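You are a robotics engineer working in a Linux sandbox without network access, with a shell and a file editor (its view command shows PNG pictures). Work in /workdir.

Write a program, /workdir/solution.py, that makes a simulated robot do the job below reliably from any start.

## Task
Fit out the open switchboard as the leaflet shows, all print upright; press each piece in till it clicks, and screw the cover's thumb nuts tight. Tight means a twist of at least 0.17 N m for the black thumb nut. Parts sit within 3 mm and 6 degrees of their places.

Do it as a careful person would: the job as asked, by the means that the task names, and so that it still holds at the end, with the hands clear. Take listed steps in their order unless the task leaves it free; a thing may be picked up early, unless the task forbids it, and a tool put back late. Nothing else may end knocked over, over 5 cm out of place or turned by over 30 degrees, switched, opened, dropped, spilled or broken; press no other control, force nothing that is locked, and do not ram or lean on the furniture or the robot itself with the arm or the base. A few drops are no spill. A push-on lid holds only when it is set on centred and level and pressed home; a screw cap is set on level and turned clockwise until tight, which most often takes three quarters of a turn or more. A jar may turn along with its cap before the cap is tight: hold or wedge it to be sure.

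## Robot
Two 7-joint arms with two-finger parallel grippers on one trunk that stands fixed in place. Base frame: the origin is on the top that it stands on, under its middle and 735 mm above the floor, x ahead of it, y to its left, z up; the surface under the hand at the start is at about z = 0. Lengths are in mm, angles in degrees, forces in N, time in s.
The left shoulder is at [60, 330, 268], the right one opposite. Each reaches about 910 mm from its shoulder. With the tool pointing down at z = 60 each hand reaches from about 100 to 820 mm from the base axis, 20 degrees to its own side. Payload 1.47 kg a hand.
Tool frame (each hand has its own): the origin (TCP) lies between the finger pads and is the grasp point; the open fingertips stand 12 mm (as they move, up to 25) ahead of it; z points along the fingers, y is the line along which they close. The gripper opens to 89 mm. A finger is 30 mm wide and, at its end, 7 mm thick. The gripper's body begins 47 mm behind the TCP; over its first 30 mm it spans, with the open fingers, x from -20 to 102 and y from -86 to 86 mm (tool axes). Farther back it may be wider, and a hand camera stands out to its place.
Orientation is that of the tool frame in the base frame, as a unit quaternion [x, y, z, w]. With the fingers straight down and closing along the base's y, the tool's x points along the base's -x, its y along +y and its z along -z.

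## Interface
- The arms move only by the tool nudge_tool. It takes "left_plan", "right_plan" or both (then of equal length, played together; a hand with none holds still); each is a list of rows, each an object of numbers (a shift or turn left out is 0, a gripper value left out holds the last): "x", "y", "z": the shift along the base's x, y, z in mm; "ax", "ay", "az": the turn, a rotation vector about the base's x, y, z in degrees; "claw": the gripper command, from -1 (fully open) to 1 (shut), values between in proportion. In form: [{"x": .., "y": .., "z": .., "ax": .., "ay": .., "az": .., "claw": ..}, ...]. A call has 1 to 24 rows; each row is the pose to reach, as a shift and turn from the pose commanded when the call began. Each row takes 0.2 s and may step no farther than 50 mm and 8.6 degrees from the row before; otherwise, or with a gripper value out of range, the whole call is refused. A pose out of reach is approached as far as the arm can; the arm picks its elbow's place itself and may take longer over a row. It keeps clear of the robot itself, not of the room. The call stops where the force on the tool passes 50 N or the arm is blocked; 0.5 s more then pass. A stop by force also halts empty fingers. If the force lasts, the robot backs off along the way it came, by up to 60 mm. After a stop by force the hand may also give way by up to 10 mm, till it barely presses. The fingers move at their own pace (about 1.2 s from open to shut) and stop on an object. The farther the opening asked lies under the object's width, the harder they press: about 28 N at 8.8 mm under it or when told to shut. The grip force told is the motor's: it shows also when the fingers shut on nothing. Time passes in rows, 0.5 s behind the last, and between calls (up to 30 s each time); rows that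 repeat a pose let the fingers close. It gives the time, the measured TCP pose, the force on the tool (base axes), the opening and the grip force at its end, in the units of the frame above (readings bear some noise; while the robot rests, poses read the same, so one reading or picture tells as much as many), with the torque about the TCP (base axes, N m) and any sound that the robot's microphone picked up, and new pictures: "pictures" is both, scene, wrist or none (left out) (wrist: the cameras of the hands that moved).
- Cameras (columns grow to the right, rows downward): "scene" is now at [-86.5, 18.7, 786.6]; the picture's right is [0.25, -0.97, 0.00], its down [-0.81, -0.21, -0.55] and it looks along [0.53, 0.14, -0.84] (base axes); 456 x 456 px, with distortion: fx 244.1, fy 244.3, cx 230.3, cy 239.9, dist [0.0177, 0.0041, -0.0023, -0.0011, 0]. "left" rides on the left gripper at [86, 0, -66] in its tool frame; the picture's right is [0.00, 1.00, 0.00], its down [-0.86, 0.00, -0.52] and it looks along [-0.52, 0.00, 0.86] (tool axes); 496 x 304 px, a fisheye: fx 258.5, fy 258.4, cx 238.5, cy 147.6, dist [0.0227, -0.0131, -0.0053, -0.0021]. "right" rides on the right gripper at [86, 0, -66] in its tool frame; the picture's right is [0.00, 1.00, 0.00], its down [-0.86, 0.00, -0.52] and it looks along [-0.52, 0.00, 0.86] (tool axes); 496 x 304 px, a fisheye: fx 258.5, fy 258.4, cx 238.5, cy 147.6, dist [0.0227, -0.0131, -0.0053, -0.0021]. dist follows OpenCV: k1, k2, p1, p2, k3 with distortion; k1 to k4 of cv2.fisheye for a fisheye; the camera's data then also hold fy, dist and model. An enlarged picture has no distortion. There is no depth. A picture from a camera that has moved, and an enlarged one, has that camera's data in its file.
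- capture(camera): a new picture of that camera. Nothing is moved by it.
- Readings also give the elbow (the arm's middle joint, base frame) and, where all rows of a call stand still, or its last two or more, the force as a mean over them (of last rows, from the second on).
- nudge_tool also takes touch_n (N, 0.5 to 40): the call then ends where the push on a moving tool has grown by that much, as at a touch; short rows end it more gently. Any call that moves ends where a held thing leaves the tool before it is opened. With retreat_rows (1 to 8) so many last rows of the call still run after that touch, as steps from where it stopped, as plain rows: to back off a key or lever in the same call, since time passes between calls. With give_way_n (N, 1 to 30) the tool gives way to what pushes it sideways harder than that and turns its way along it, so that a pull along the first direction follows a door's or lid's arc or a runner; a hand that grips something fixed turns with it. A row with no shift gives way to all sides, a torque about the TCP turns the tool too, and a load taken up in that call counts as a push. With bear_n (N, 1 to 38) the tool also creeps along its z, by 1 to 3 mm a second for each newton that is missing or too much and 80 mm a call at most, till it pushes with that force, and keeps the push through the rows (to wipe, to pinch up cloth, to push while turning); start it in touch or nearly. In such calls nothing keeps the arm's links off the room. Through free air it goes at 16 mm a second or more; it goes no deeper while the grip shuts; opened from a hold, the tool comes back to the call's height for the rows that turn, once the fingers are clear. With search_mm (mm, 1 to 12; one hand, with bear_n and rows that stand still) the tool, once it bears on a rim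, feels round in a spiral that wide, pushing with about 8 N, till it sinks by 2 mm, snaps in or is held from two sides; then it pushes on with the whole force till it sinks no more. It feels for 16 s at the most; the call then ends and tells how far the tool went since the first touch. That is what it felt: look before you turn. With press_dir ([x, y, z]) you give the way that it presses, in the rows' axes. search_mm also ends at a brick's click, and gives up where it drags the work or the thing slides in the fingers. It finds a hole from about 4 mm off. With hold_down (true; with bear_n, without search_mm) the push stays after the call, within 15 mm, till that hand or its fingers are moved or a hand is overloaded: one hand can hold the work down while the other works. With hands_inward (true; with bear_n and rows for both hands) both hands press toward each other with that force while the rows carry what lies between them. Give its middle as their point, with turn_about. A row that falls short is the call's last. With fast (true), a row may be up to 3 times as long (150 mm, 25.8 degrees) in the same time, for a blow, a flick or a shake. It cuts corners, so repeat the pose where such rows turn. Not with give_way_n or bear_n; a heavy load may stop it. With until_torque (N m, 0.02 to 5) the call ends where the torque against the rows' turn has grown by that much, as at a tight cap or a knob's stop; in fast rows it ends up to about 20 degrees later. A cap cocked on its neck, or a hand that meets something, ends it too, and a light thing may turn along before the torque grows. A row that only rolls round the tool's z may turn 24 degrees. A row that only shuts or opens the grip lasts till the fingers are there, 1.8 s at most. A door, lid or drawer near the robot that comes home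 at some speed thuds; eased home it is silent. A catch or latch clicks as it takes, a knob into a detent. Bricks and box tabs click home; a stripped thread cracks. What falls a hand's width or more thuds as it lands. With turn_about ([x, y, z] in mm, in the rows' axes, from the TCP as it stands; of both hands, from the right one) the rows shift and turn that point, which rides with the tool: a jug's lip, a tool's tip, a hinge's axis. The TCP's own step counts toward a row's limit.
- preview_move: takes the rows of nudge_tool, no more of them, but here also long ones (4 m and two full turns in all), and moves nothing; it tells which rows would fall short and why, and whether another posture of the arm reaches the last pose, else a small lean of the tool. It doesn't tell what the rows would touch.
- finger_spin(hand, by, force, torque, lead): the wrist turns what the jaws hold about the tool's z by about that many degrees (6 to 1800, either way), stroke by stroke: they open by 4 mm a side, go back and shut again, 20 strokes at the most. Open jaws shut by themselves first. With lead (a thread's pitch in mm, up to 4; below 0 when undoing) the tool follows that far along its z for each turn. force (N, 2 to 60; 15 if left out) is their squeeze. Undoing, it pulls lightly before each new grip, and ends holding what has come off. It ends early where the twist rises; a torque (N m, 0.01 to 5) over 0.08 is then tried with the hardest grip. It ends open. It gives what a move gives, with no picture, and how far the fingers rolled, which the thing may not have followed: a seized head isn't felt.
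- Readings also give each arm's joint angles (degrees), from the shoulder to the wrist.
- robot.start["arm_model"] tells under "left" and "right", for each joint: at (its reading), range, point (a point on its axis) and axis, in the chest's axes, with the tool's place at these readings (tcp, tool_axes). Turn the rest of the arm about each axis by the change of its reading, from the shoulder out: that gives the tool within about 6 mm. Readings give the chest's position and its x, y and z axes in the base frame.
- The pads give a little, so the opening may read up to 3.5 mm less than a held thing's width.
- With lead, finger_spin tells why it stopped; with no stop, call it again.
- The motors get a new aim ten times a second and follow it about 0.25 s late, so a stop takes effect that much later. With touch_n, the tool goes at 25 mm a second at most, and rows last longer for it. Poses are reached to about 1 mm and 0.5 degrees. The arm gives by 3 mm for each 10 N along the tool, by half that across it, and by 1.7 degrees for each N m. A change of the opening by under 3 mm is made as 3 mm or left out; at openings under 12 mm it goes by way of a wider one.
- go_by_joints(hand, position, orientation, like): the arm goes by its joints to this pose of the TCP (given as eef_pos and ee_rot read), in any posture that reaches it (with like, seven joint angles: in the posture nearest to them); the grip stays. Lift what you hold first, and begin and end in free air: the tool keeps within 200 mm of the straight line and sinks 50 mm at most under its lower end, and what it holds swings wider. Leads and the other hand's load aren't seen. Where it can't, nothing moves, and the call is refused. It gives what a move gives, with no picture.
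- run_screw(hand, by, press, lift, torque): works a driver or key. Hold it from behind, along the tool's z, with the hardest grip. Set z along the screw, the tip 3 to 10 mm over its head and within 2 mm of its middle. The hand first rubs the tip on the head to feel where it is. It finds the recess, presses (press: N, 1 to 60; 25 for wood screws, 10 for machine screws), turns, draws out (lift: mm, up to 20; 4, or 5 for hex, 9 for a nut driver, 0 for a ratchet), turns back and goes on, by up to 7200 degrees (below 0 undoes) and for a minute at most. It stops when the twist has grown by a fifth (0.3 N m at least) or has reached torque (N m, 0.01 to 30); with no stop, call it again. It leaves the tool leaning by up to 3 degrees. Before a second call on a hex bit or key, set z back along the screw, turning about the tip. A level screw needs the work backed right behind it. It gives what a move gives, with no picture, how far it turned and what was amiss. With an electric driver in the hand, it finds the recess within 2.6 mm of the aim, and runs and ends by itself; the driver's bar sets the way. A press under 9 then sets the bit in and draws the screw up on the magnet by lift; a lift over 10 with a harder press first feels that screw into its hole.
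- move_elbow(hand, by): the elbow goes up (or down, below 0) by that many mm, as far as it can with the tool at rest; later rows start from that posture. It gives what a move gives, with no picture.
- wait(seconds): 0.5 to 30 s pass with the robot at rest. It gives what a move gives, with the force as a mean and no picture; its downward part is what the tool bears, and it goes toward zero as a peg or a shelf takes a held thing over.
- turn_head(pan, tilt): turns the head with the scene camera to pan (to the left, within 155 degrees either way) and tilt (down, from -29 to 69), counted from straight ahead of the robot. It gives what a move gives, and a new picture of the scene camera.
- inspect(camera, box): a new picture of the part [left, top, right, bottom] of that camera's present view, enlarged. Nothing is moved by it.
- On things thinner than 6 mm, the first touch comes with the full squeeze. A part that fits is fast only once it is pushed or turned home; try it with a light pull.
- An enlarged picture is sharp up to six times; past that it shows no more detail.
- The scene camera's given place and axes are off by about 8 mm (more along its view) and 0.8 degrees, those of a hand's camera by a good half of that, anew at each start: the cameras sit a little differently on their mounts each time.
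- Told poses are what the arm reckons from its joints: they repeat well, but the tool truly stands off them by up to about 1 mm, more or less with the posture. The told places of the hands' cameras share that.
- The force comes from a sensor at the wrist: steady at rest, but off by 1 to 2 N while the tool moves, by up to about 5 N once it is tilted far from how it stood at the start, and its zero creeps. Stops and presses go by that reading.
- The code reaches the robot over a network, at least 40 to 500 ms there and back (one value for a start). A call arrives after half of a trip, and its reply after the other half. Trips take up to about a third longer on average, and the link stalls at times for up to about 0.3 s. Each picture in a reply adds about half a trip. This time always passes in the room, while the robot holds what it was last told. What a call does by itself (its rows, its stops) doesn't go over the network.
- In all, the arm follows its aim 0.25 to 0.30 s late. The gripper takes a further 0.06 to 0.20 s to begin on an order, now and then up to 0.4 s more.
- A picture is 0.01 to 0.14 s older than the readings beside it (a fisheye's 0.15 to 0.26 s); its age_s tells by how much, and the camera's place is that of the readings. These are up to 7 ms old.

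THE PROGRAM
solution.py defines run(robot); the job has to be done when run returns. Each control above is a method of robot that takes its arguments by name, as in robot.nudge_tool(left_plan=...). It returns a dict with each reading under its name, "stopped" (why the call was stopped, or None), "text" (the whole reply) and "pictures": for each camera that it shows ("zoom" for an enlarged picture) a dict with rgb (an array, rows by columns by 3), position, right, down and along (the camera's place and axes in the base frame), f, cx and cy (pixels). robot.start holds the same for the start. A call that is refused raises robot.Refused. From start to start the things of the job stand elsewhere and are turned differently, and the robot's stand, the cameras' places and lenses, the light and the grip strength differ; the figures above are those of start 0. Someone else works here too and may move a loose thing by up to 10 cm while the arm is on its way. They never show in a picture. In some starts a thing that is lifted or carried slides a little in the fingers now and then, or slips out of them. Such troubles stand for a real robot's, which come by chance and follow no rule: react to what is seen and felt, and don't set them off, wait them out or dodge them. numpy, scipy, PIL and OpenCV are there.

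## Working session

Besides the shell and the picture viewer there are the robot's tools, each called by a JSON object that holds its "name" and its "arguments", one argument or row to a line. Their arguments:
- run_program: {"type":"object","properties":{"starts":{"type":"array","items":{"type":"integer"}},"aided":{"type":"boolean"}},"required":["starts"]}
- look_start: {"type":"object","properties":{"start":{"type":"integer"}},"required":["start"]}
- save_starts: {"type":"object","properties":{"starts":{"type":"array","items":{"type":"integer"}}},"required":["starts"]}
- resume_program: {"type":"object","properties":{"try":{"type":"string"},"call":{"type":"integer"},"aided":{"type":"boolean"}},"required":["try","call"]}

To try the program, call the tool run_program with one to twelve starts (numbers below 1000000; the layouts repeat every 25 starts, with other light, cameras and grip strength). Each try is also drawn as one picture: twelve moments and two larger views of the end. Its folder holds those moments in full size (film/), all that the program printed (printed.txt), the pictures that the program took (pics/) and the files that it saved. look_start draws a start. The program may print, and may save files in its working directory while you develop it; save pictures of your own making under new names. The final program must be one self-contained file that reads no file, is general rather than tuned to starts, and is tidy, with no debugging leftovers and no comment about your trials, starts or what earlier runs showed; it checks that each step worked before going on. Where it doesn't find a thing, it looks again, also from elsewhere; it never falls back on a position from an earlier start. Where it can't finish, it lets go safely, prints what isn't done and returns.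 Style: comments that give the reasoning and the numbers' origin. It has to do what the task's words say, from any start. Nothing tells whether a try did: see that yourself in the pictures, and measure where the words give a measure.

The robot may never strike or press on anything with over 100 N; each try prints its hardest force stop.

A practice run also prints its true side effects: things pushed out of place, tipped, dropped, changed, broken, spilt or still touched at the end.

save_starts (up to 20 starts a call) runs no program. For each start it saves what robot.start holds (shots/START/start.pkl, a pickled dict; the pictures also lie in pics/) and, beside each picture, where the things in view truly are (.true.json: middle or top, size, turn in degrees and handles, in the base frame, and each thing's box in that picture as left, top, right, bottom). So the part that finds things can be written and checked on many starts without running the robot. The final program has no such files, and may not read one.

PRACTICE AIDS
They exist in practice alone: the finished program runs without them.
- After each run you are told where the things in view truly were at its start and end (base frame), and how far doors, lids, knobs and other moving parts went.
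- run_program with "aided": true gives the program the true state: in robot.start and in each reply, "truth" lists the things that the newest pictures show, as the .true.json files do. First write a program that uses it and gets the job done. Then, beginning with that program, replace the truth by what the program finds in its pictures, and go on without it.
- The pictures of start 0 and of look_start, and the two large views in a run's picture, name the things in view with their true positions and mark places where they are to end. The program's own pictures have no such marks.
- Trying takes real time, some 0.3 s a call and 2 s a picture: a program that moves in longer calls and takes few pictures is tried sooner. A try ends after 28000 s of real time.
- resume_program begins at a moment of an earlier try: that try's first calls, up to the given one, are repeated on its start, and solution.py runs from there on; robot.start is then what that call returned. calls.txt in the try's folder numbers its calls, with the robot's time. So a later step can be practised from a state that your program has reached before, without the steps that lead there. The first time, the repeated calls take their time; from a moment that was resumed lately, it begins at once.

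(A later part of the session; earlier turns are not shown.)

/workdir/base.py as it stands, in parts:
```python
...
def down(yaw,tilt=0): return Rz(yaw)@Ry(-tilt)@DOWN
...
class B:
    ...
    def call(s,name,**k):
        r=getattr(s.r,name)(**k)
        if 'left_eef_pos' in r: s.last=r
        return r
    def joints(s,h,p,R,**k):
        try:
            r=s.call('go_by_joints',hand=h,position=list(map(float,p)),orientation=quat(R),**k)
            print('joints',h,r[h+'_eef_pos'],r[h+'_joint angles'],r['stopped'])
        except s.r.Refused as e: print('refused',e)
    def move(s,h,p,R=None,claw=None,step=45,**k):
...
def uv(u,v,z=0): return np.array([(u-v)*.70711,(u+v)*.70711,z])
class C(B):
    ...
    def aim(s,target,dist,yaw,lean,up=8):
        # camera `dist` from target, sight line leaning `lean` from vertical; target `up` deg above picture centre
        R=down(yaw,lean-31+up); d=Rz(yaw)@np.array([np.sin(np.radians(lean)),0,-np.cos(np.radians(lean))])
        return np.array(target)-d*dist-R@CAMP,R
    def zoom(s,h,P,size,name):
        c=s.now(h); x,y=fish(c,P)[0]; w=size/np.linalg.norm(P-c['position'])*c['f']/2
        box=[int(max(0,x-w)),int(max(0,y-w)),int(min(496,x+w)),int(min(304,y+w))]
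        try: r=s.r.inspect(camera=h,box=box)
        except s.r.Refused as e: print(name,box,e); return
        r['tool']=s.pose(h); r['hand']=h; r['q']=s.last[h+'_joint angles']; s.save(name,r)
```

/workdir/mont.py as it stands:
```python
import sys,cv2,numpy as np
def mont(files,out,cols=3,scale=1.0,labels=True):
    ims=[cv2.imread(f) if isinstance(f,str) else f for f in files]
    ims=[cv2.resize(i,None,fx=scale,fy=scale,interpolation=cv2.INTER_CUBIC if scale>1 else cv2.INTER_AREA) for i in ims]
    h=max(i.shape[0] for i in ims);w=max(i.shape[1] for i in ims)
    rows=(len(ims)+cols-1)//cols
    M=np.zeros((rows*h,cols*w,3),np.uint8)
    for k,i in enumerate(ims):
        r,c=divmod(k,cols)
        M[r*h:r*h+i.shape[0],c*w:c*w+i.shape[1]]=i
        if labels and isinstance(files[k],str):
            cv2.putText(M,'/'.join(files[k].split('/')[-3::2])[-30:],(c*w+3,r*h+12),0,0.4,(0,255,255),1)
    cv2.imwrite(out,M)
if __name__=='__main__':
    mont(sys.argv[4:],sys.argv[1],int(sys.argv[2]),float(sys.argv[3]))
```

View /workdir/v/a.png

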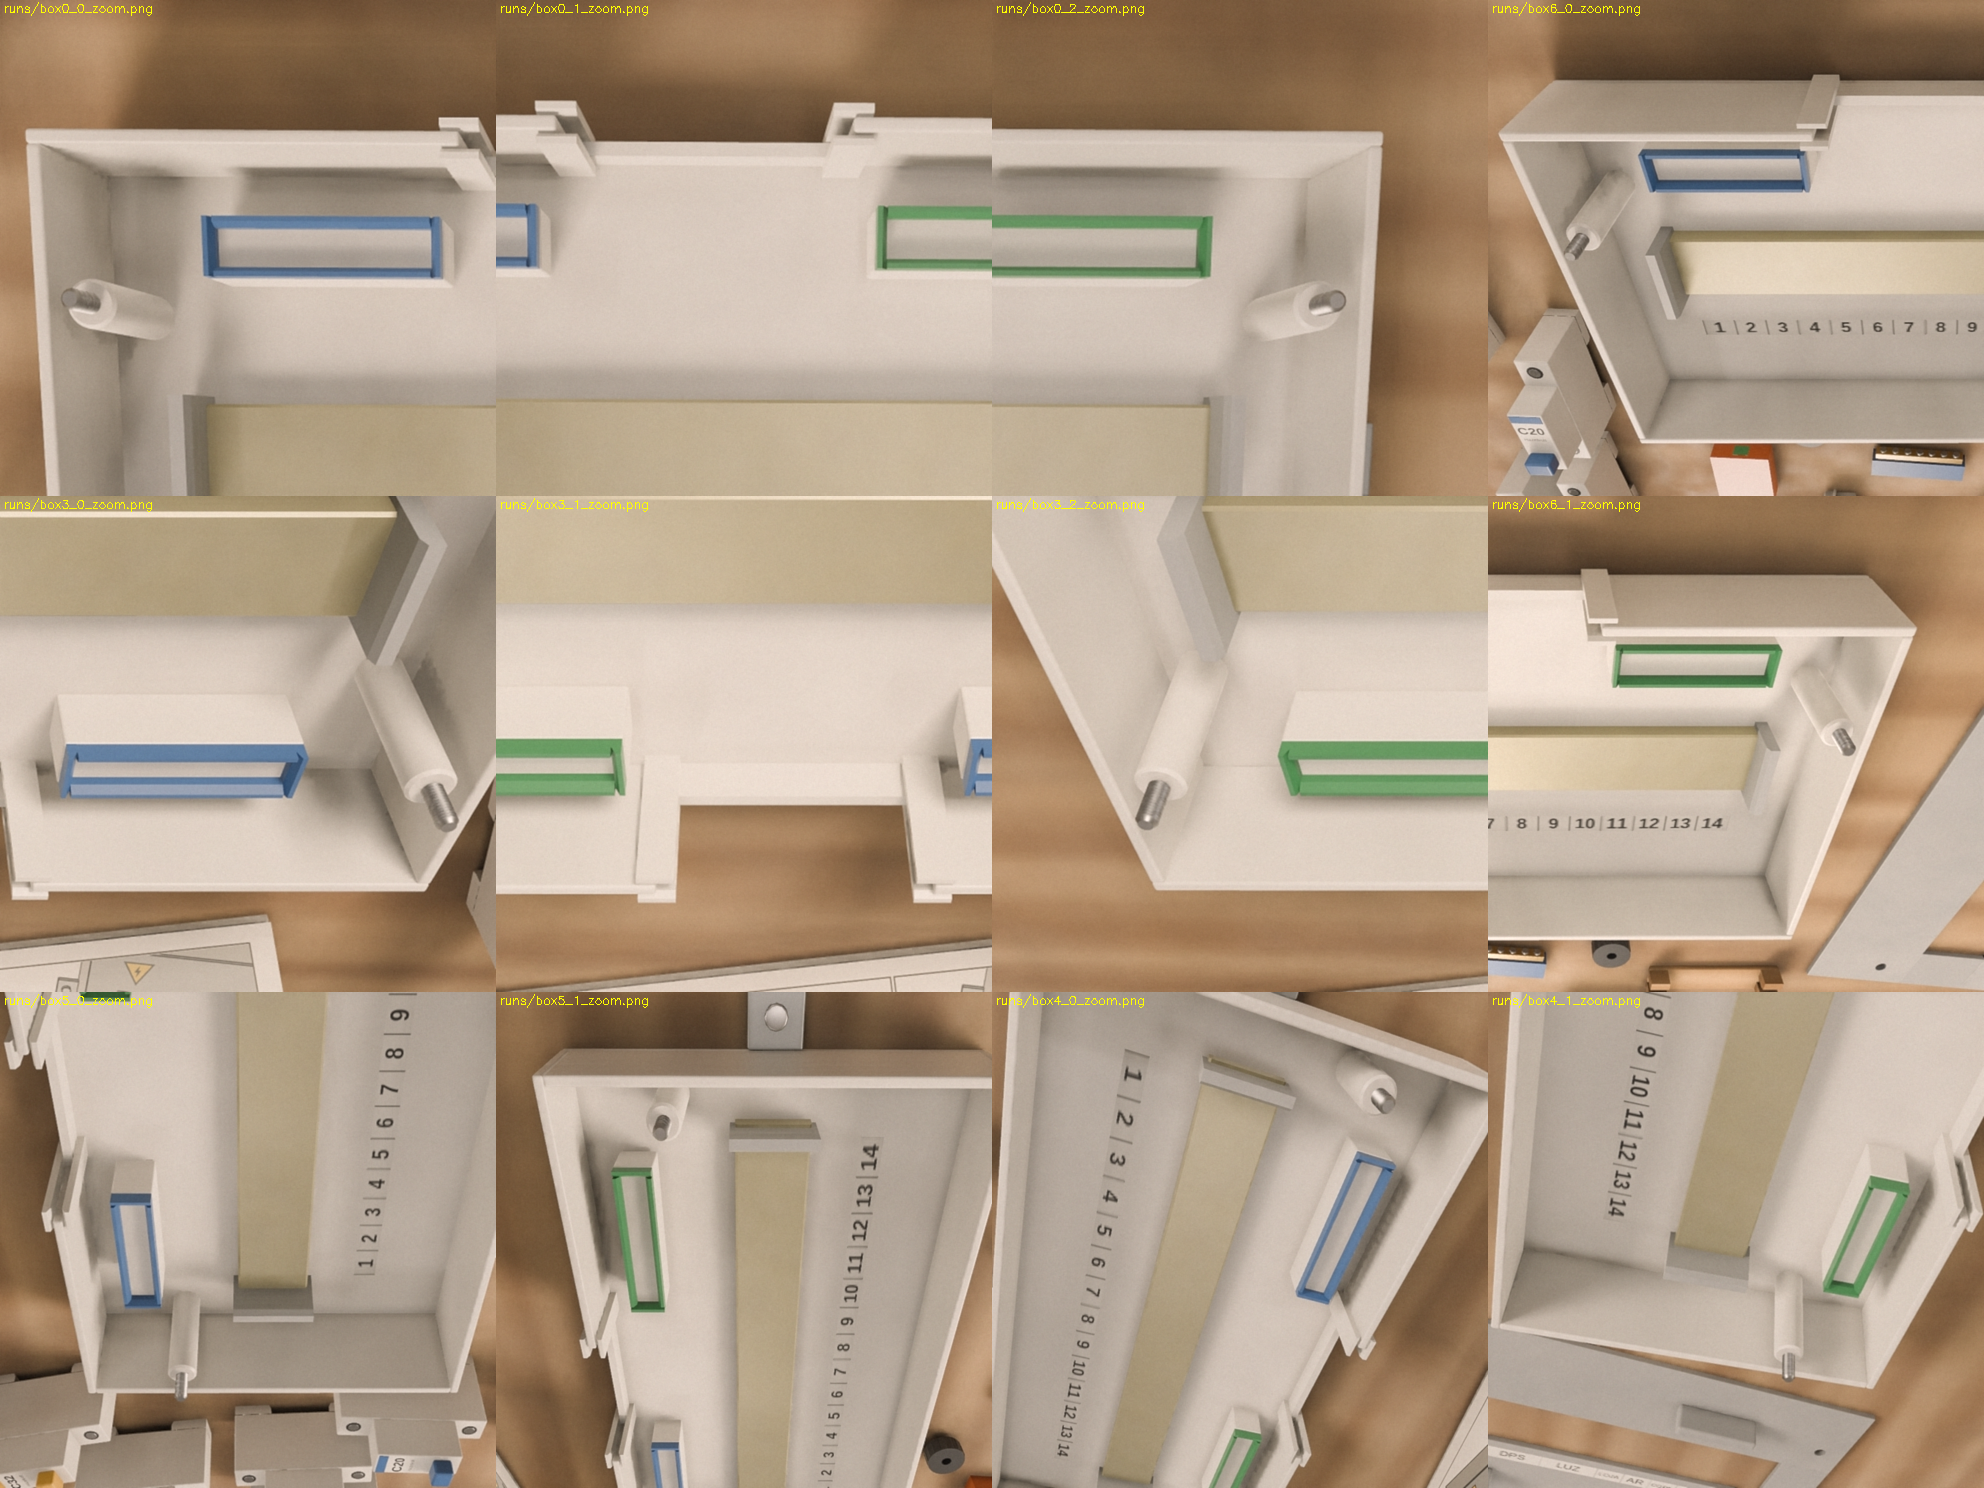

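```bash
cd /workdir; cat > tri.py <<'EOF'
import pickle,numpy as np
def load(f):
    r=pickle.load(open(f,'rb')); z=r['pictures']['zoom']; z=dict(z); z['A']=np.array([z['right'],z['down'],z['along']]); z['tool']=r.get('tool'); return z
def tri(obs):
    M=np.zeros((3,3));b=np.zeros(3);L=[]
    for z,x,y in obs:
        d=np.array([(x-z['cx'])/z['f'],(y-z['cy'])/z['f'],1])@z['A'];d/=np.linalg.norm(d)
        P=np.eye(3)-np.outer(d,d);M+=P;b+=P@z['position'];L.append((P,z['position']))
    X=np.linalg.solve(M,b);return X,max(np.linalg.norm(P@(X-o)) for P,o in L)
if __name__=='__main__':
    Z={k:load(f'runs/007_start2/box{k}_zoom.png'.replace('_zoom.png','.pkl')) for k in ['0','2','3','6','0_0','3_0','0_1','3_1','6_0','6_1','0_2','3_2']}
    C=[tri([(Z['0'],*a),(Z['2'],*b),(Z['3'],*c),(Z['6'],*d)]) for a,b,c,d in [((57,160),(430,337),(395,295),(35,175)),((414,163),(93,336),(127,295),(433,175)),((404,361),(82,134),(52,146),(375,323)),((69,360),(443,135),(483,147),(103,322))]]
    for c in C:print(c)
    P=np.array([c[0] for c in C]);o=P.mean(0);o[2]=0;ex=P[1]+P[2]-P[0]-P[3];ex[2]=0;ex/=np.linalg.norm(ex);A=np.array([ex,[-ex[1],ex[0],0],[0,0,1]])
    print(o,np.degrees(np.arctan2(ex[1],ex[0])),(P-o)@A.T)
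    def t(n,*o_):
        X,e=tri([(Z[k],x,y) for k,x,y in o_]);print(n,((X-o)@A.T).round(1),round(e,1))
    t('blue TL',('0_0',202,216),('3_0',294,300),('6_0',152,151))
    t('blue BR',('0_0',442,277),('3_0',64,248),('6_0',322,192))
    t('stud tip',('0_0',70,299),('3_0',448,326),('6_0',86,252))
    t('post top',('0_0',92,306),('3_0',433,286),('6_0',99,231))
    t('rail TL',('0_0',208,405),('3_0',355,119),('6_0',186,241))
    t('stop TL',('0_0',183,396),('3_0',384,166),('6_0',171,246))
    t('guide outer',('0_1',81,101),('3_1',417,405),('6_0',340,128))
    t('slot bottom',('0_1',100,141),('3_1',405,308),('6_0',349,96))
    t('floor corner',('0_0',107,176),('3_0',371,273))
    t('holder foot',('0_0',454,287),('3_0',57,198))
EOF
python3 tri.py
```

```text
(array([325.03261699, 316.95053565,  53.34131238]), np.float64(2.312050441292073))
(array([558.92040517, 550.39366596,  54.20460445]), np.float64(1.5445686403085062))
(array([692.84356315, 417.26530307,  54.5765358 ]), np.float64(2.9958517555014583))
(array([458.85766029, 184.10733043,  54.42467163]), np.float64(1.0238514840590094))
[508.9135614  367.17920878   0.        ] 44.9219734101353 [[-165.66904539   94.28090327   53.34131238]
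 [ 164.7839379    94.41650044   54.20460445]
 [ 165.6031003   -94.41650044   54.5765358 ]
 [-164.71799281  -94.28090327   54.42467163]]
blue TL [-123.7   74.9   30.1] 2.3
blue BR [-50.4  55.4  28.4] 1.0
stud tip [-149.9   46.1   65.3] 1.7
post top [-150.4   46.1   49.8] 2.4
rail TL [-129.7   16.7   12.6] 1.9
stop TL [-133.5   20.9   26. ] 4.0
guide outer [-35.   97.9  54.4] 1.8
slot bottom [-34.6  95.   18. ] 1.4
floor corner [-161.7   89.9    6. ] 0.6
holder foot [-50.6  55.5   5.4] 0.8
```

```bash
cd /workdir; cat > geo.py <<'EOF'
"""offline measuring kit: parametric box models fitted to picture edges"""
import pickle,numpy as np,cv2
from scipy.spatial.transform import Rotation as Rot
from scipy.optimize import least_squares
def Rz(a): return Rot.from_euler('z',a,degrees=True).as_matrix()
class View:
    def __init__(s,z,name=''):
        s.rgb=z['rgb'];s.pos=np.array(z['position'],float);A=np.array([z['right'],z['down'],z['along']],float)
        U,_,V=np.linalg.svd(A);s.A=U@V;s.f=z['f'];s.c=np.array([z['cx'],z['cy']]);s.name=name
        s.img=cv2.GaussianBlur(np.sqrt(s.rgb.astype('f')*255),(0,0),0.8)
    def cam(s,d):
        return s.pos+d[:3]@s.A, Rot.from_rotvec(d[3:6],degrees=True).as_matrix()@s.A
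    def proj(s,P,d):
        p,A=s.cam(d);q=(P-p)@A.T;return q[:,:2]/q[:,2:]*s.f+s.c
def load(f):
    r=pickle.load(open(f,'rb'));v=View(r['pictures']['zoom'],f);v.tool=r.get('tool');v.hand=r.get('hand');return v
def inside(B,P):
    return ((P[:,None]>B[None,:,0::2])&(P[:,None]<B[None,:,1::2])).all(-1)
def samples(B,col,step=2.0):
    I=[];W=[];T=[]
    for i,b in enumerate(B):
        for ax in range(3):
            L=b[2*ax+1]-b[2*ax];n=int(L/step)
            if L<1.5: continue
            n=max(n,1)
            for a in(0,1):
                for c in(0,1):
                    w=np.zeros((n,3));w[:,ax]=(np.arange(n)+.5)/n;w[:,(ax+1)%3]=a;w[:,(ax+2)%3]=c
                    W.append(w);I+= [i]*n;T+=[ax]*n
    I=np.array(I);W=np.vstack(W);T=np.array(T);P=B[I,0::2]+W*(B[I,1::2]-B[I,0::2]);E=np.eye(3)
    ids={c:k+1 for k,c in enumerate(set(col))};cid=np.array([ids[c] for c in col])
    Q=[]
    for a,c in((1,1),(1,-1),(-1,-1),(-1,1)):
        m=inside(B,P+0.01*(a*E[(T+1)%3]+c*E[(T+2)%3]));Q.append(np.where(m.any(1),cid[len(B)-1-m[:,::-1].argmax(1)],0))
    Q=np.array(Q).T;n=(Q>0).sum(1);S=np.sort(Q,1)
    k=(n==1)|(n==3)|((n==2)&(S[:,2]!=S[:,3]))
    return I[k],W[k],T[k]
def visible(B,P,o):
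    d=o-P;d/=np.linalg.norm(d,axis=1)[:,None];d=np.where(abs(d)<1e-9,1e-9,d);S=P+0.3*d
    t0=(B[None,:,0::2]-S[:,None])/d[:,None];t1=(B[None,:,1::2]-S[:,None])/d[:,None]
    lo=np.minimum(t0,t1).max(-1);hi=np.maximum(t0,t1).min(-1)
    return ~((lo<hi)&(hi>0)).any(1)
def peaks(v,p,n,R):
    t=np.arange(-R-1,R+1.01,0.5);X=p[:,None]+t[None,:,None]*n[:,None];tt=np.c_[-n[:,1],n[:,0]][:,None]
    pr=sum(cv2.remap(v.img,*( (X+k*tt).astype('f').transpose(2,0,1)),cv2.INTER_LINEAR,borderMode=cv2.BORDER_REPLICATE) for k in(-1.5,0,1.5))/3
    g=np.linalg.norm(pr[:,2:]-pr[:,:-2],axis=2);t=t[1:-1]
    a,b,c=g[:,:-2],g[:,1:-1],g[:,2:];m=(b>a)&(b>=c)&(b>1.5)
    off=t[1:-1]+0.25*(a-c)/np.minimum(a-2*b+c,-1e-6)
    return np.where(m,off,1e3),np.where(m,np.minimum(b,15)/15,0)
def fit(views,build,x0,free,prior={},rounds=((8,4),(5,2),(3,1),(2,.7)),step=2.0,per_view=(.3,.03),skip=None,verbose=True):
    """build(x)->list of (boxes,colours,R,t); x dict; camera error in x['c0'..'c5']"""
    x=dict(x0);free=list(free)
    for k in range(6):x.setdefault(f'c{k}',0.)
    groups=sorted({tuple(v.pos.round(-1)) for v in views});gi=[groups.index(tuple(v.pos.round(-1))) for v in views]
    if per_view:
        for g in range(len(groups)):
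            for k in range(6): x.setdefault(f'v{g}_{k}',0.);free.append(f'v{g}_{k}');prior=dict(prior,**{f'v{g}_{k}':(0,per_view[k//3])})
    def dcam(x,j): return np.array([x[f'c{k}']+x.get(f'v{gi[j]}_{k}',0) for k in range(6)])
    def world(x,S):
        return [(lambda B:(B[I,0::2]+W*(B[I,1::2]-B[I,0::2]))@R.T+t)(np.array(B,float)) for (B,col,R,t),(I,W,T) in zip(build(x),S)]
    for R_,sg in rounds:
        M=build(x);S=[samples(np.array(B,float),col,step) for B,col,R,t in M];Pw=np.vstack(world(x,S))
        Tw=np.vstack([R.T[T] for (B,col,R,t),(I,W,T) in zip(M,S)]);terms=[]
        for j,v in enumerate(views):
            d=dcam(x,j);o=v.cam(d)[0];p=v.proj(Pw,d);ok=(p>R_+2).all(1)&(p<np.array(v.rgb.shape[1::-1])-R_-3).all(1)
            for B,col,R,t in M: ok[ok]&=visible(np.array(B,float),(Pw[ok]-t)@R,(o-t)@R)
            idx=np.where(ok)[0]
            if not len(idx): continue
            tt=v.proj(Pw[idx]+Tw[idx],d)-p[idx];n=np.c_[-tt[:,1],tt[:,0]];n/=np.linalg.norm(n,axis=1)[:,None]
            terms.append((j,idx,p[idx],n,*peaks(v,p[idx],n,R_)))
        def res(x):
            P=world(x,S);P=np.vstack(P);return [((views[j].proj(P[idx],dcam(x,j))-p)*n).sum(1) for j,idx,p,n,_,_ in terms]
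        r0=np.concatenate(res(x));J=np.array([(np.concatenate(res(dict(x,**{k:x[k]+.02})))-r0)/.02 for k in free]).T
        off=np.vstack([t[4] for t in terms]);w0=np.vstack([t[5] for t in terms]);dx=np.zeros(len(free))
        pw=np.array([1/prior[k][1]**2 if k in prior else 1/9. for k in free]);pm=np.array([prior[k][0]-x[k] if k in prior else 0 for k in free])
        for it in range(12):
            e=off-(r0+J@dx)[:,None];L=w0*np.exp(-e**2/2/sg**2);W=L/(L.sum(1,keepdims=True)+.1);w=W.sum(1)/sg**2*.1;tg=(W*np.where(w0>0,off,0)).sum(1)/(W.sum(1)+1e-9)
            H=J.T@(J*w[:,None])+np.diag(pw);dx=np.linalg.solve(H,J.T@(w*(tg-r0))+pw*pm)
        for k,d in zip(free,dx):x[k]+=d
        if verbose:print('round',R_,'n',len(w),'inl',W.sum(1).mean().round(2),'rms',np.sqrt((W*np.where(w0>0,e,0)**2).sum()/W.sum()).round(2))
    sd=dict(zip(free,np.sqrt(np.diag(np.linalg.inv(H)))))
    ims=[]
    for j,idx,p,n,_,_ in terms:
        v=views[j];im=cv2.resize(v.rgb[:,:,::-1],None,fx=2,fy=2,interpolation=cv2.INTER_CUBIC)
        for q in v.proj(np.vstack(world(x,S))[idx],dcam(x,j)):cv2.circle(im,(int(q[0]*32+8),int(q[1]*32+8)),12,(255,0,255),-1,cv2.LINE_AA,4)
        ims.append(im)
    return x,sd,ims
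EOF
cat > fitbox.py <<'EOF'
from geo import *
import glob,mont
V=[load(f) for f in sorted(glob.glob('runs/007_start2/box*.pkl'))]
x0=dict(x=508.9,y=367.2,a=45,W=165,Hf=94,Hb=94,top=54,t=3,fl=4,sl=40,sb=18,hx=87,hy=65,hl=36,hw=9.5,hz=29,hz0=24,hl0=36,hw0=9,ry=0,rw=17.5,rz=12,e0=127,e1=132,ew=21,ez=26,g0=35,g1=46,go=4,gi=4,gz=54,gt=2,hx0=0,r0=0)
def build(p):
    globals().update({'_'+k:v for k,v in p.items()})
    B=[];C=[]
    def add(c,*b):B.append(b);C.append(c)
    add('w',-_W,_W,-_Hf,_Hb,0,_fl);add('w',-_W,_W,-_Hf,-_Hf+_t,0,_top);add('w',-_W,_W,_Hb-_t,_Hb,0,_sb)
    add('y',_r0-_e1,_r0+_e1,_ry-_rw,_ry+_rw,_rz-1,_rz)
    for s in(-1,1):
        def m(c,a,b,*r,o=0):add(c,*sorted((o+s*a,o+s*b)),*r)
        m('w',_W-_t,_W,-_Hf,_Hb,0,_top);m('w',_sl,_W,_Hb-_t,_Hb,0,_top)
        m('w',_hx-_hl0,_hx+_hl0,_hy-_hw0,_hy+_hw0,0,_hz0,o=_hx0)
        m('b',_hx-_hl,_hx+_hl,_hy-_hw,_hy+_hw,_hz0,_hz,o=_hx0)
        m('g',_e0,_e1,_ry-_ew,_ry+_ew,0,_ez,o=_r0)
        m('w',_g0,_g1,_Hb+_go-_gt,_Hb+_go,_fl,_gz);m('w',_g0,_g1,_Hb-_t-_gi,_Hb-_t-_gi+_gt,_fl,_gz)
    return [(B,C,Rz(_a),np.array([_x,_y,0]))]
cam=[f'c{k}' for k in range(6)]
x,sd,ims=fit([v for v in V if '_' not in v.name.split('/')[-1]],build,x0,['x','y','a','W','Hb','top']+cam,rounds=((8,4),(6,3),(4,2),(3,1)),step=4,per_view=None)
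print({k:round(x[k],2) for k in sd})
x,sd,ims=fit(V,build,x,[k for k in x0 if k!='Hf']+cam,rounds=((8,3),(6,2),(4,1.5),(3,1),(3,.7),(2,.5)),step=3)
print(', '.join(f'{k}={x[k]:.2f}' for k in sd))
pickle.dump(x,open('boxfit.pkl','wb'))
n=[v.name.split('/')[-1][:-4] for v in V]
mont.mont([ims[n.index(k)] for k in('box0_0','box0_1','box3_0','box3_1','box5_0','box6_1')],'v/a.png',3,.66)
EOF
time python3 fitbox.py
```

```text
round 8 n 8190 inl 0.93 rms 2.65
round 6 n 8148 inl 0.92 rms 2.13
round 4 n 8146 inl 0.89 rms 1.52
round 3 n 8146 inl 0.81 rms 0.83
{'x': np.float64(508.74), 'y': np.float64(367.46), 'a': np.float64(45.03), 'W': np.float64(163.52), 'Hb': np.float64(94.01), 'top': np.float64(52.78), 'c0': np.float64(-3.54), 'c1': np.float64(-0.32), 'c2': np.float64(5.1), 'c3': np.float64(-0.08), 'c4': np.float64(-0.46), 'c5': np.float64(-0.02)}
round 8 n 21122 inl 0.89 rms 2.22
round 6 n 21145 inl 0.87 rms 1.47
round 4 n 22408 inl 0.84 rms 1.03
round 3 n 22589 inl 0.79 rms 0.7
round 3 n 23606 inl 0.72 rms 0.58
round 2 n 23808 inl 0.64 rms 0.46
x=509.19, y=367.03, a=44.83, W=163.76, Hb=94.43, top=51.67, t=3.73, fl=-0.48, sl=41.35, sb=16.61, hx=86.03, hy=65.13, hl=35.88, hw=8.84, hz=30.75, hz0=24.80, hl0=36.01, hw0=8.91, ry=0.26, rw=17.72, rz=10.70, e0=129.09, e1=128.90, ew=20.31, ez=29.01, g0=35.24, g1=46.88, go=3.72, gi=0.53, gz=52.57, gt=0.01, hx0=0.06, r0=-1.38, c0=-2.30, c1=0.11, c2=5.85, c3=-0.26, c4=-0.23, c5=-0.11, v0_0=-0.06, v0_1=0.01, v0_2=0.65, v0_3=-0.03, v0_4=0.01, v0_5=0.05, v1_0=-0.41, v1_1=0.04, v1_2=0.08, v1_3=-0.02, v1_4=0.03, v1_5=-0.02, v2_0=0.12, v2_1=0.40, v2_2=-0.20, v2_3=0.04, v2_4=-0.00, v2_5=-0.02, v3_0=-0.12, v3_1=-0.35, v3_2=-0.35, v3_3=-0.01, v3_4=0.02, v3_5=-0.03, v4_0=0.30, v4_1=-0.10, v4_2=-0.10, v4_3=0.01, v4_4=-0.03, v4_5=0.02, v5_0=0.17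, v5_1=0.00, v5_2=-0.09, v5_3=0.01, v5_4=-0.02, v5_5=0.01
real	0m7.406s
user	0m7.418s
sys	0m0.589s
```

View /workdir/v/a.png

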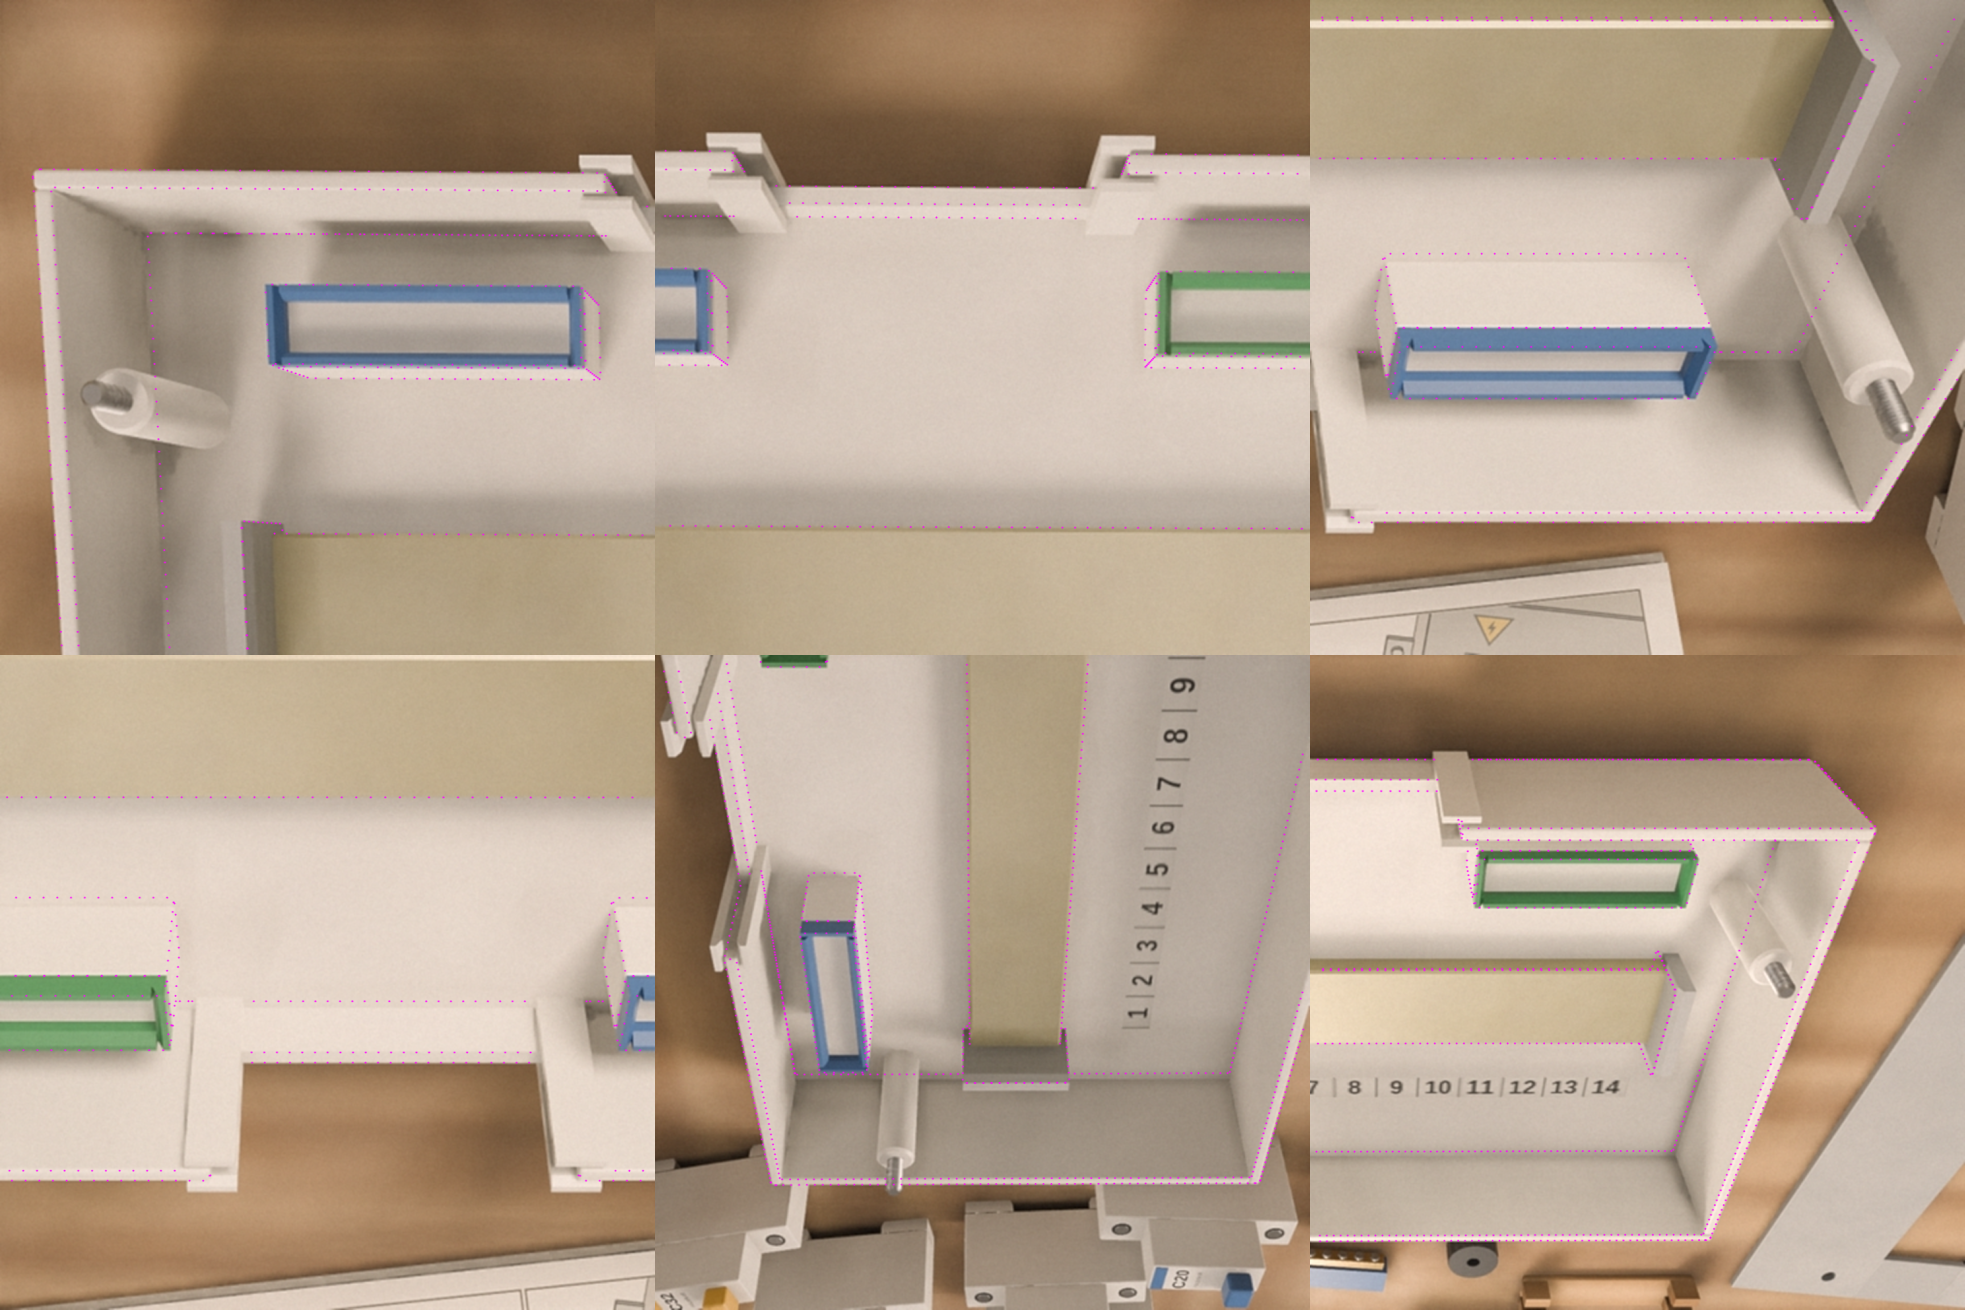

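```bash
cd /workdir; cat base.py > solution.py; cat >> solution.py <<'EOF'
def run(robot):
    b=C(robot)
    b.move('right',[150,-480,340])
    P=dict(main=(305,120,40,120),leak=(338,-38,18,120),surge=(134,181,18,110),cart=(545,150,7,80),bar=(625,242,5,85),plate=(730,241,17,100),nut=(545,224,9,65),brk=(416,166,40,120),gbar=(417,-73,5,85),blank=(622,160,8,80),cart2=(195,123,7,80))
    k=0
    for c,names,views in [((600,200,10),['cart','bar','plate','nut','blank'],[(-45,0),(-45,45),(45,45),(135,25),(-135,35)]),
                    ((350,50,20),['main','leak','brk','gbar'],[(-45,0),(-45,45),(45,45),(135,45),(-135,45)]),
                    ((170,130,20),['surge','cart2'],[(-100,10),(-135,45),(135,45),(180,45)]),
                    ((750,560,10),[],[(20,25),(60,35),(-20,35)])]:
        for yaw,lean in views:
            b.joints('left',*b.aim(c,380,yaw,lean))
            for n in names: b.zoom('left',np.array(P[n][:3],float),P[n][3],f'{n}_{k}')
            if not names:
                for j,d in enumerate((-80,80)): b.zoom('left',np.array([770,569,5.])+uv(0,d),230,f'cover_{k}_{j}')
            k+=1
    # look at the right gripper
    b.joints('left',[400,330,300],down(-90,59))
    for j,(yaw,claw) in enumerate([(0,-1),(0,0),(0,1),(90,1),(90,-1)]):
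        b.move('right',[400,0,240],down(yaw),claw=claw); b.call('wait',seconds=1.5)
        print(b.last['right_opening'],b.last['right_eef_pos'],b.last['right_ee_rot'])
        b.zoom('left',np.array([400,0,290.]),260,f'grip_{j}')
        b.zoom('left',np.array([400,0,250.]),120,f'tip_{j}')
EOF
sed -i "s/            print('joints',h,.*/            pass/; s/        print('move',h,.*/        pass/" base.py solution.py
```

```text
(no output)
```

{"name": "run_program", "arguments": {
  "starts": [2]
}}

```text
start 2: the program ran to its end; ended at 109 s after 98 calls; force stops 0; side effects: none; picture: runs/008_start2/film.png
truly, at the start (base frame, mm): grey front cover middle [770.0, 569.0, 11.0], turned 127.0 degrees; cable entry plate middle [730.0, 241.0, 17.0], turned -141.0 degrees; red main switch middle [305.0, 120.0, 38.0], turned 51.0 degrees; black leakage switch middle [338.0, -38.0, 18.0], turned -37.0 degrees; surge protector base middle [134.0, 181.0, 18.0], turned 120.0 degrees; orange surge cartridge middle [195.0, 123.0, 7.0], turned -132.0 degrees; orange surge cartridge middle [545.0, 150.0, 7.0], turned -49.0 degrees; green circuit breaker middle [458.0, 45.0, 38.0], turned 49.0 degrees; green circuit breaker middle [256.0, 223.0, 38.0], turned 54.0 degrees; blue circuit breaker middle [479.0, 80.0, 38.0], turned 44.0 degrees; yellow circuit breaker middle [340.0, 170.0, 38.0], turned 49.0 degrees; blue circuit breaker middle [416.0, 166.0, 38.0], turned 42.0 degrees; yellow circuit breaker middle [260.0, 302.0, 38.0], turned 59.0 degrees; blue neutral bar middle [625.0, 242.0, 5.0], turned -141.0 degrees; green earth bar middle [417.0, -73.0, 5.0], turned -127.0 degrees; black thumb nut middle [545.0, 224.0, 9.0], turned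 -44.0 degrees
truly, at the end (base frame, mm): grey front cover middle [770.0, 569.0, 11.0], turned 127.0 degrees; cable entry plate middle [730.0, 241.0, 17.0], turned -141.0 degrees; red main switch middle [305.0, 120.0, 38.0], turned 51.0 degrees; black leakage switch middle [338.0, -38.0, 18.0], turned -37.0 degrees; surge protector base middle [134.0, 181.0, 18.0], turned 120.0 degrees; orange surge cartridge middle [195.0, 123.0, 7.0], turned -132.0 degrees; orange surge cartridge middle [545.0, 150.0, 7.0], turned -49.0 degrees; green circuit breaker middle [458.0, 45.0, 38.0], turned 49.0 degrees; green circuit breaker middle [256.0, 223.0, 38.0], turned 54.0 degrees; blue circuit breaker middle [479.0, 80.0, 38.0], turned 44.0 degrees; yellow circuit breaker middle [340.0, 170.0, 38.0], turned 49.0 degrees; blue circuit breaker middle [416.0, 166.0, 38.0], turned 42.0 degrees; yellow circuit breaker middle [260.0, 302.0, 38.0], turned 59.0 degrees; blue neutral bar middle [625.0, 242.0, 5.0], turned -141.0 degrees; green earth bar middle [417.0, -73.0, 5.0], turned -127.0 degrees; black thumb nut middle [545.0, 224.0, 9.0], turned -44.0 degrees
refused it found no way there; nothing moved
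88.8 [400.8, -0.3, 240.0] [0.0, 1.0, 0.0, 0.001]
43.9 [399.3, 0.7, 239.9] [0.0, 1.0, 0.0, 0.001]
0.0 [399.9, -0.4, 239.9] [0.0, 1.0, 0.0, -0.002]
0.0 [400.5, -0.4, 239.7] [0.708, -0.706, -0.001, -0.001]
88.8 [399.9, 0.8, 239.8] [-0.706, 0.708, -0.002, 0.0]
```

```bash
cd /workdir; R=runs/008_start2; python3 mont.py v/a.png 5 .8 $R/{main,leak,brk}_?_zoom.png $R/surge_*_zoom.png $R/gbar_8_zoom.png; python3 mont.py v/b.png 5 .7 $R/{cart,bar,plate,blank}_?_zoom.png
```

```text
(no output)
```

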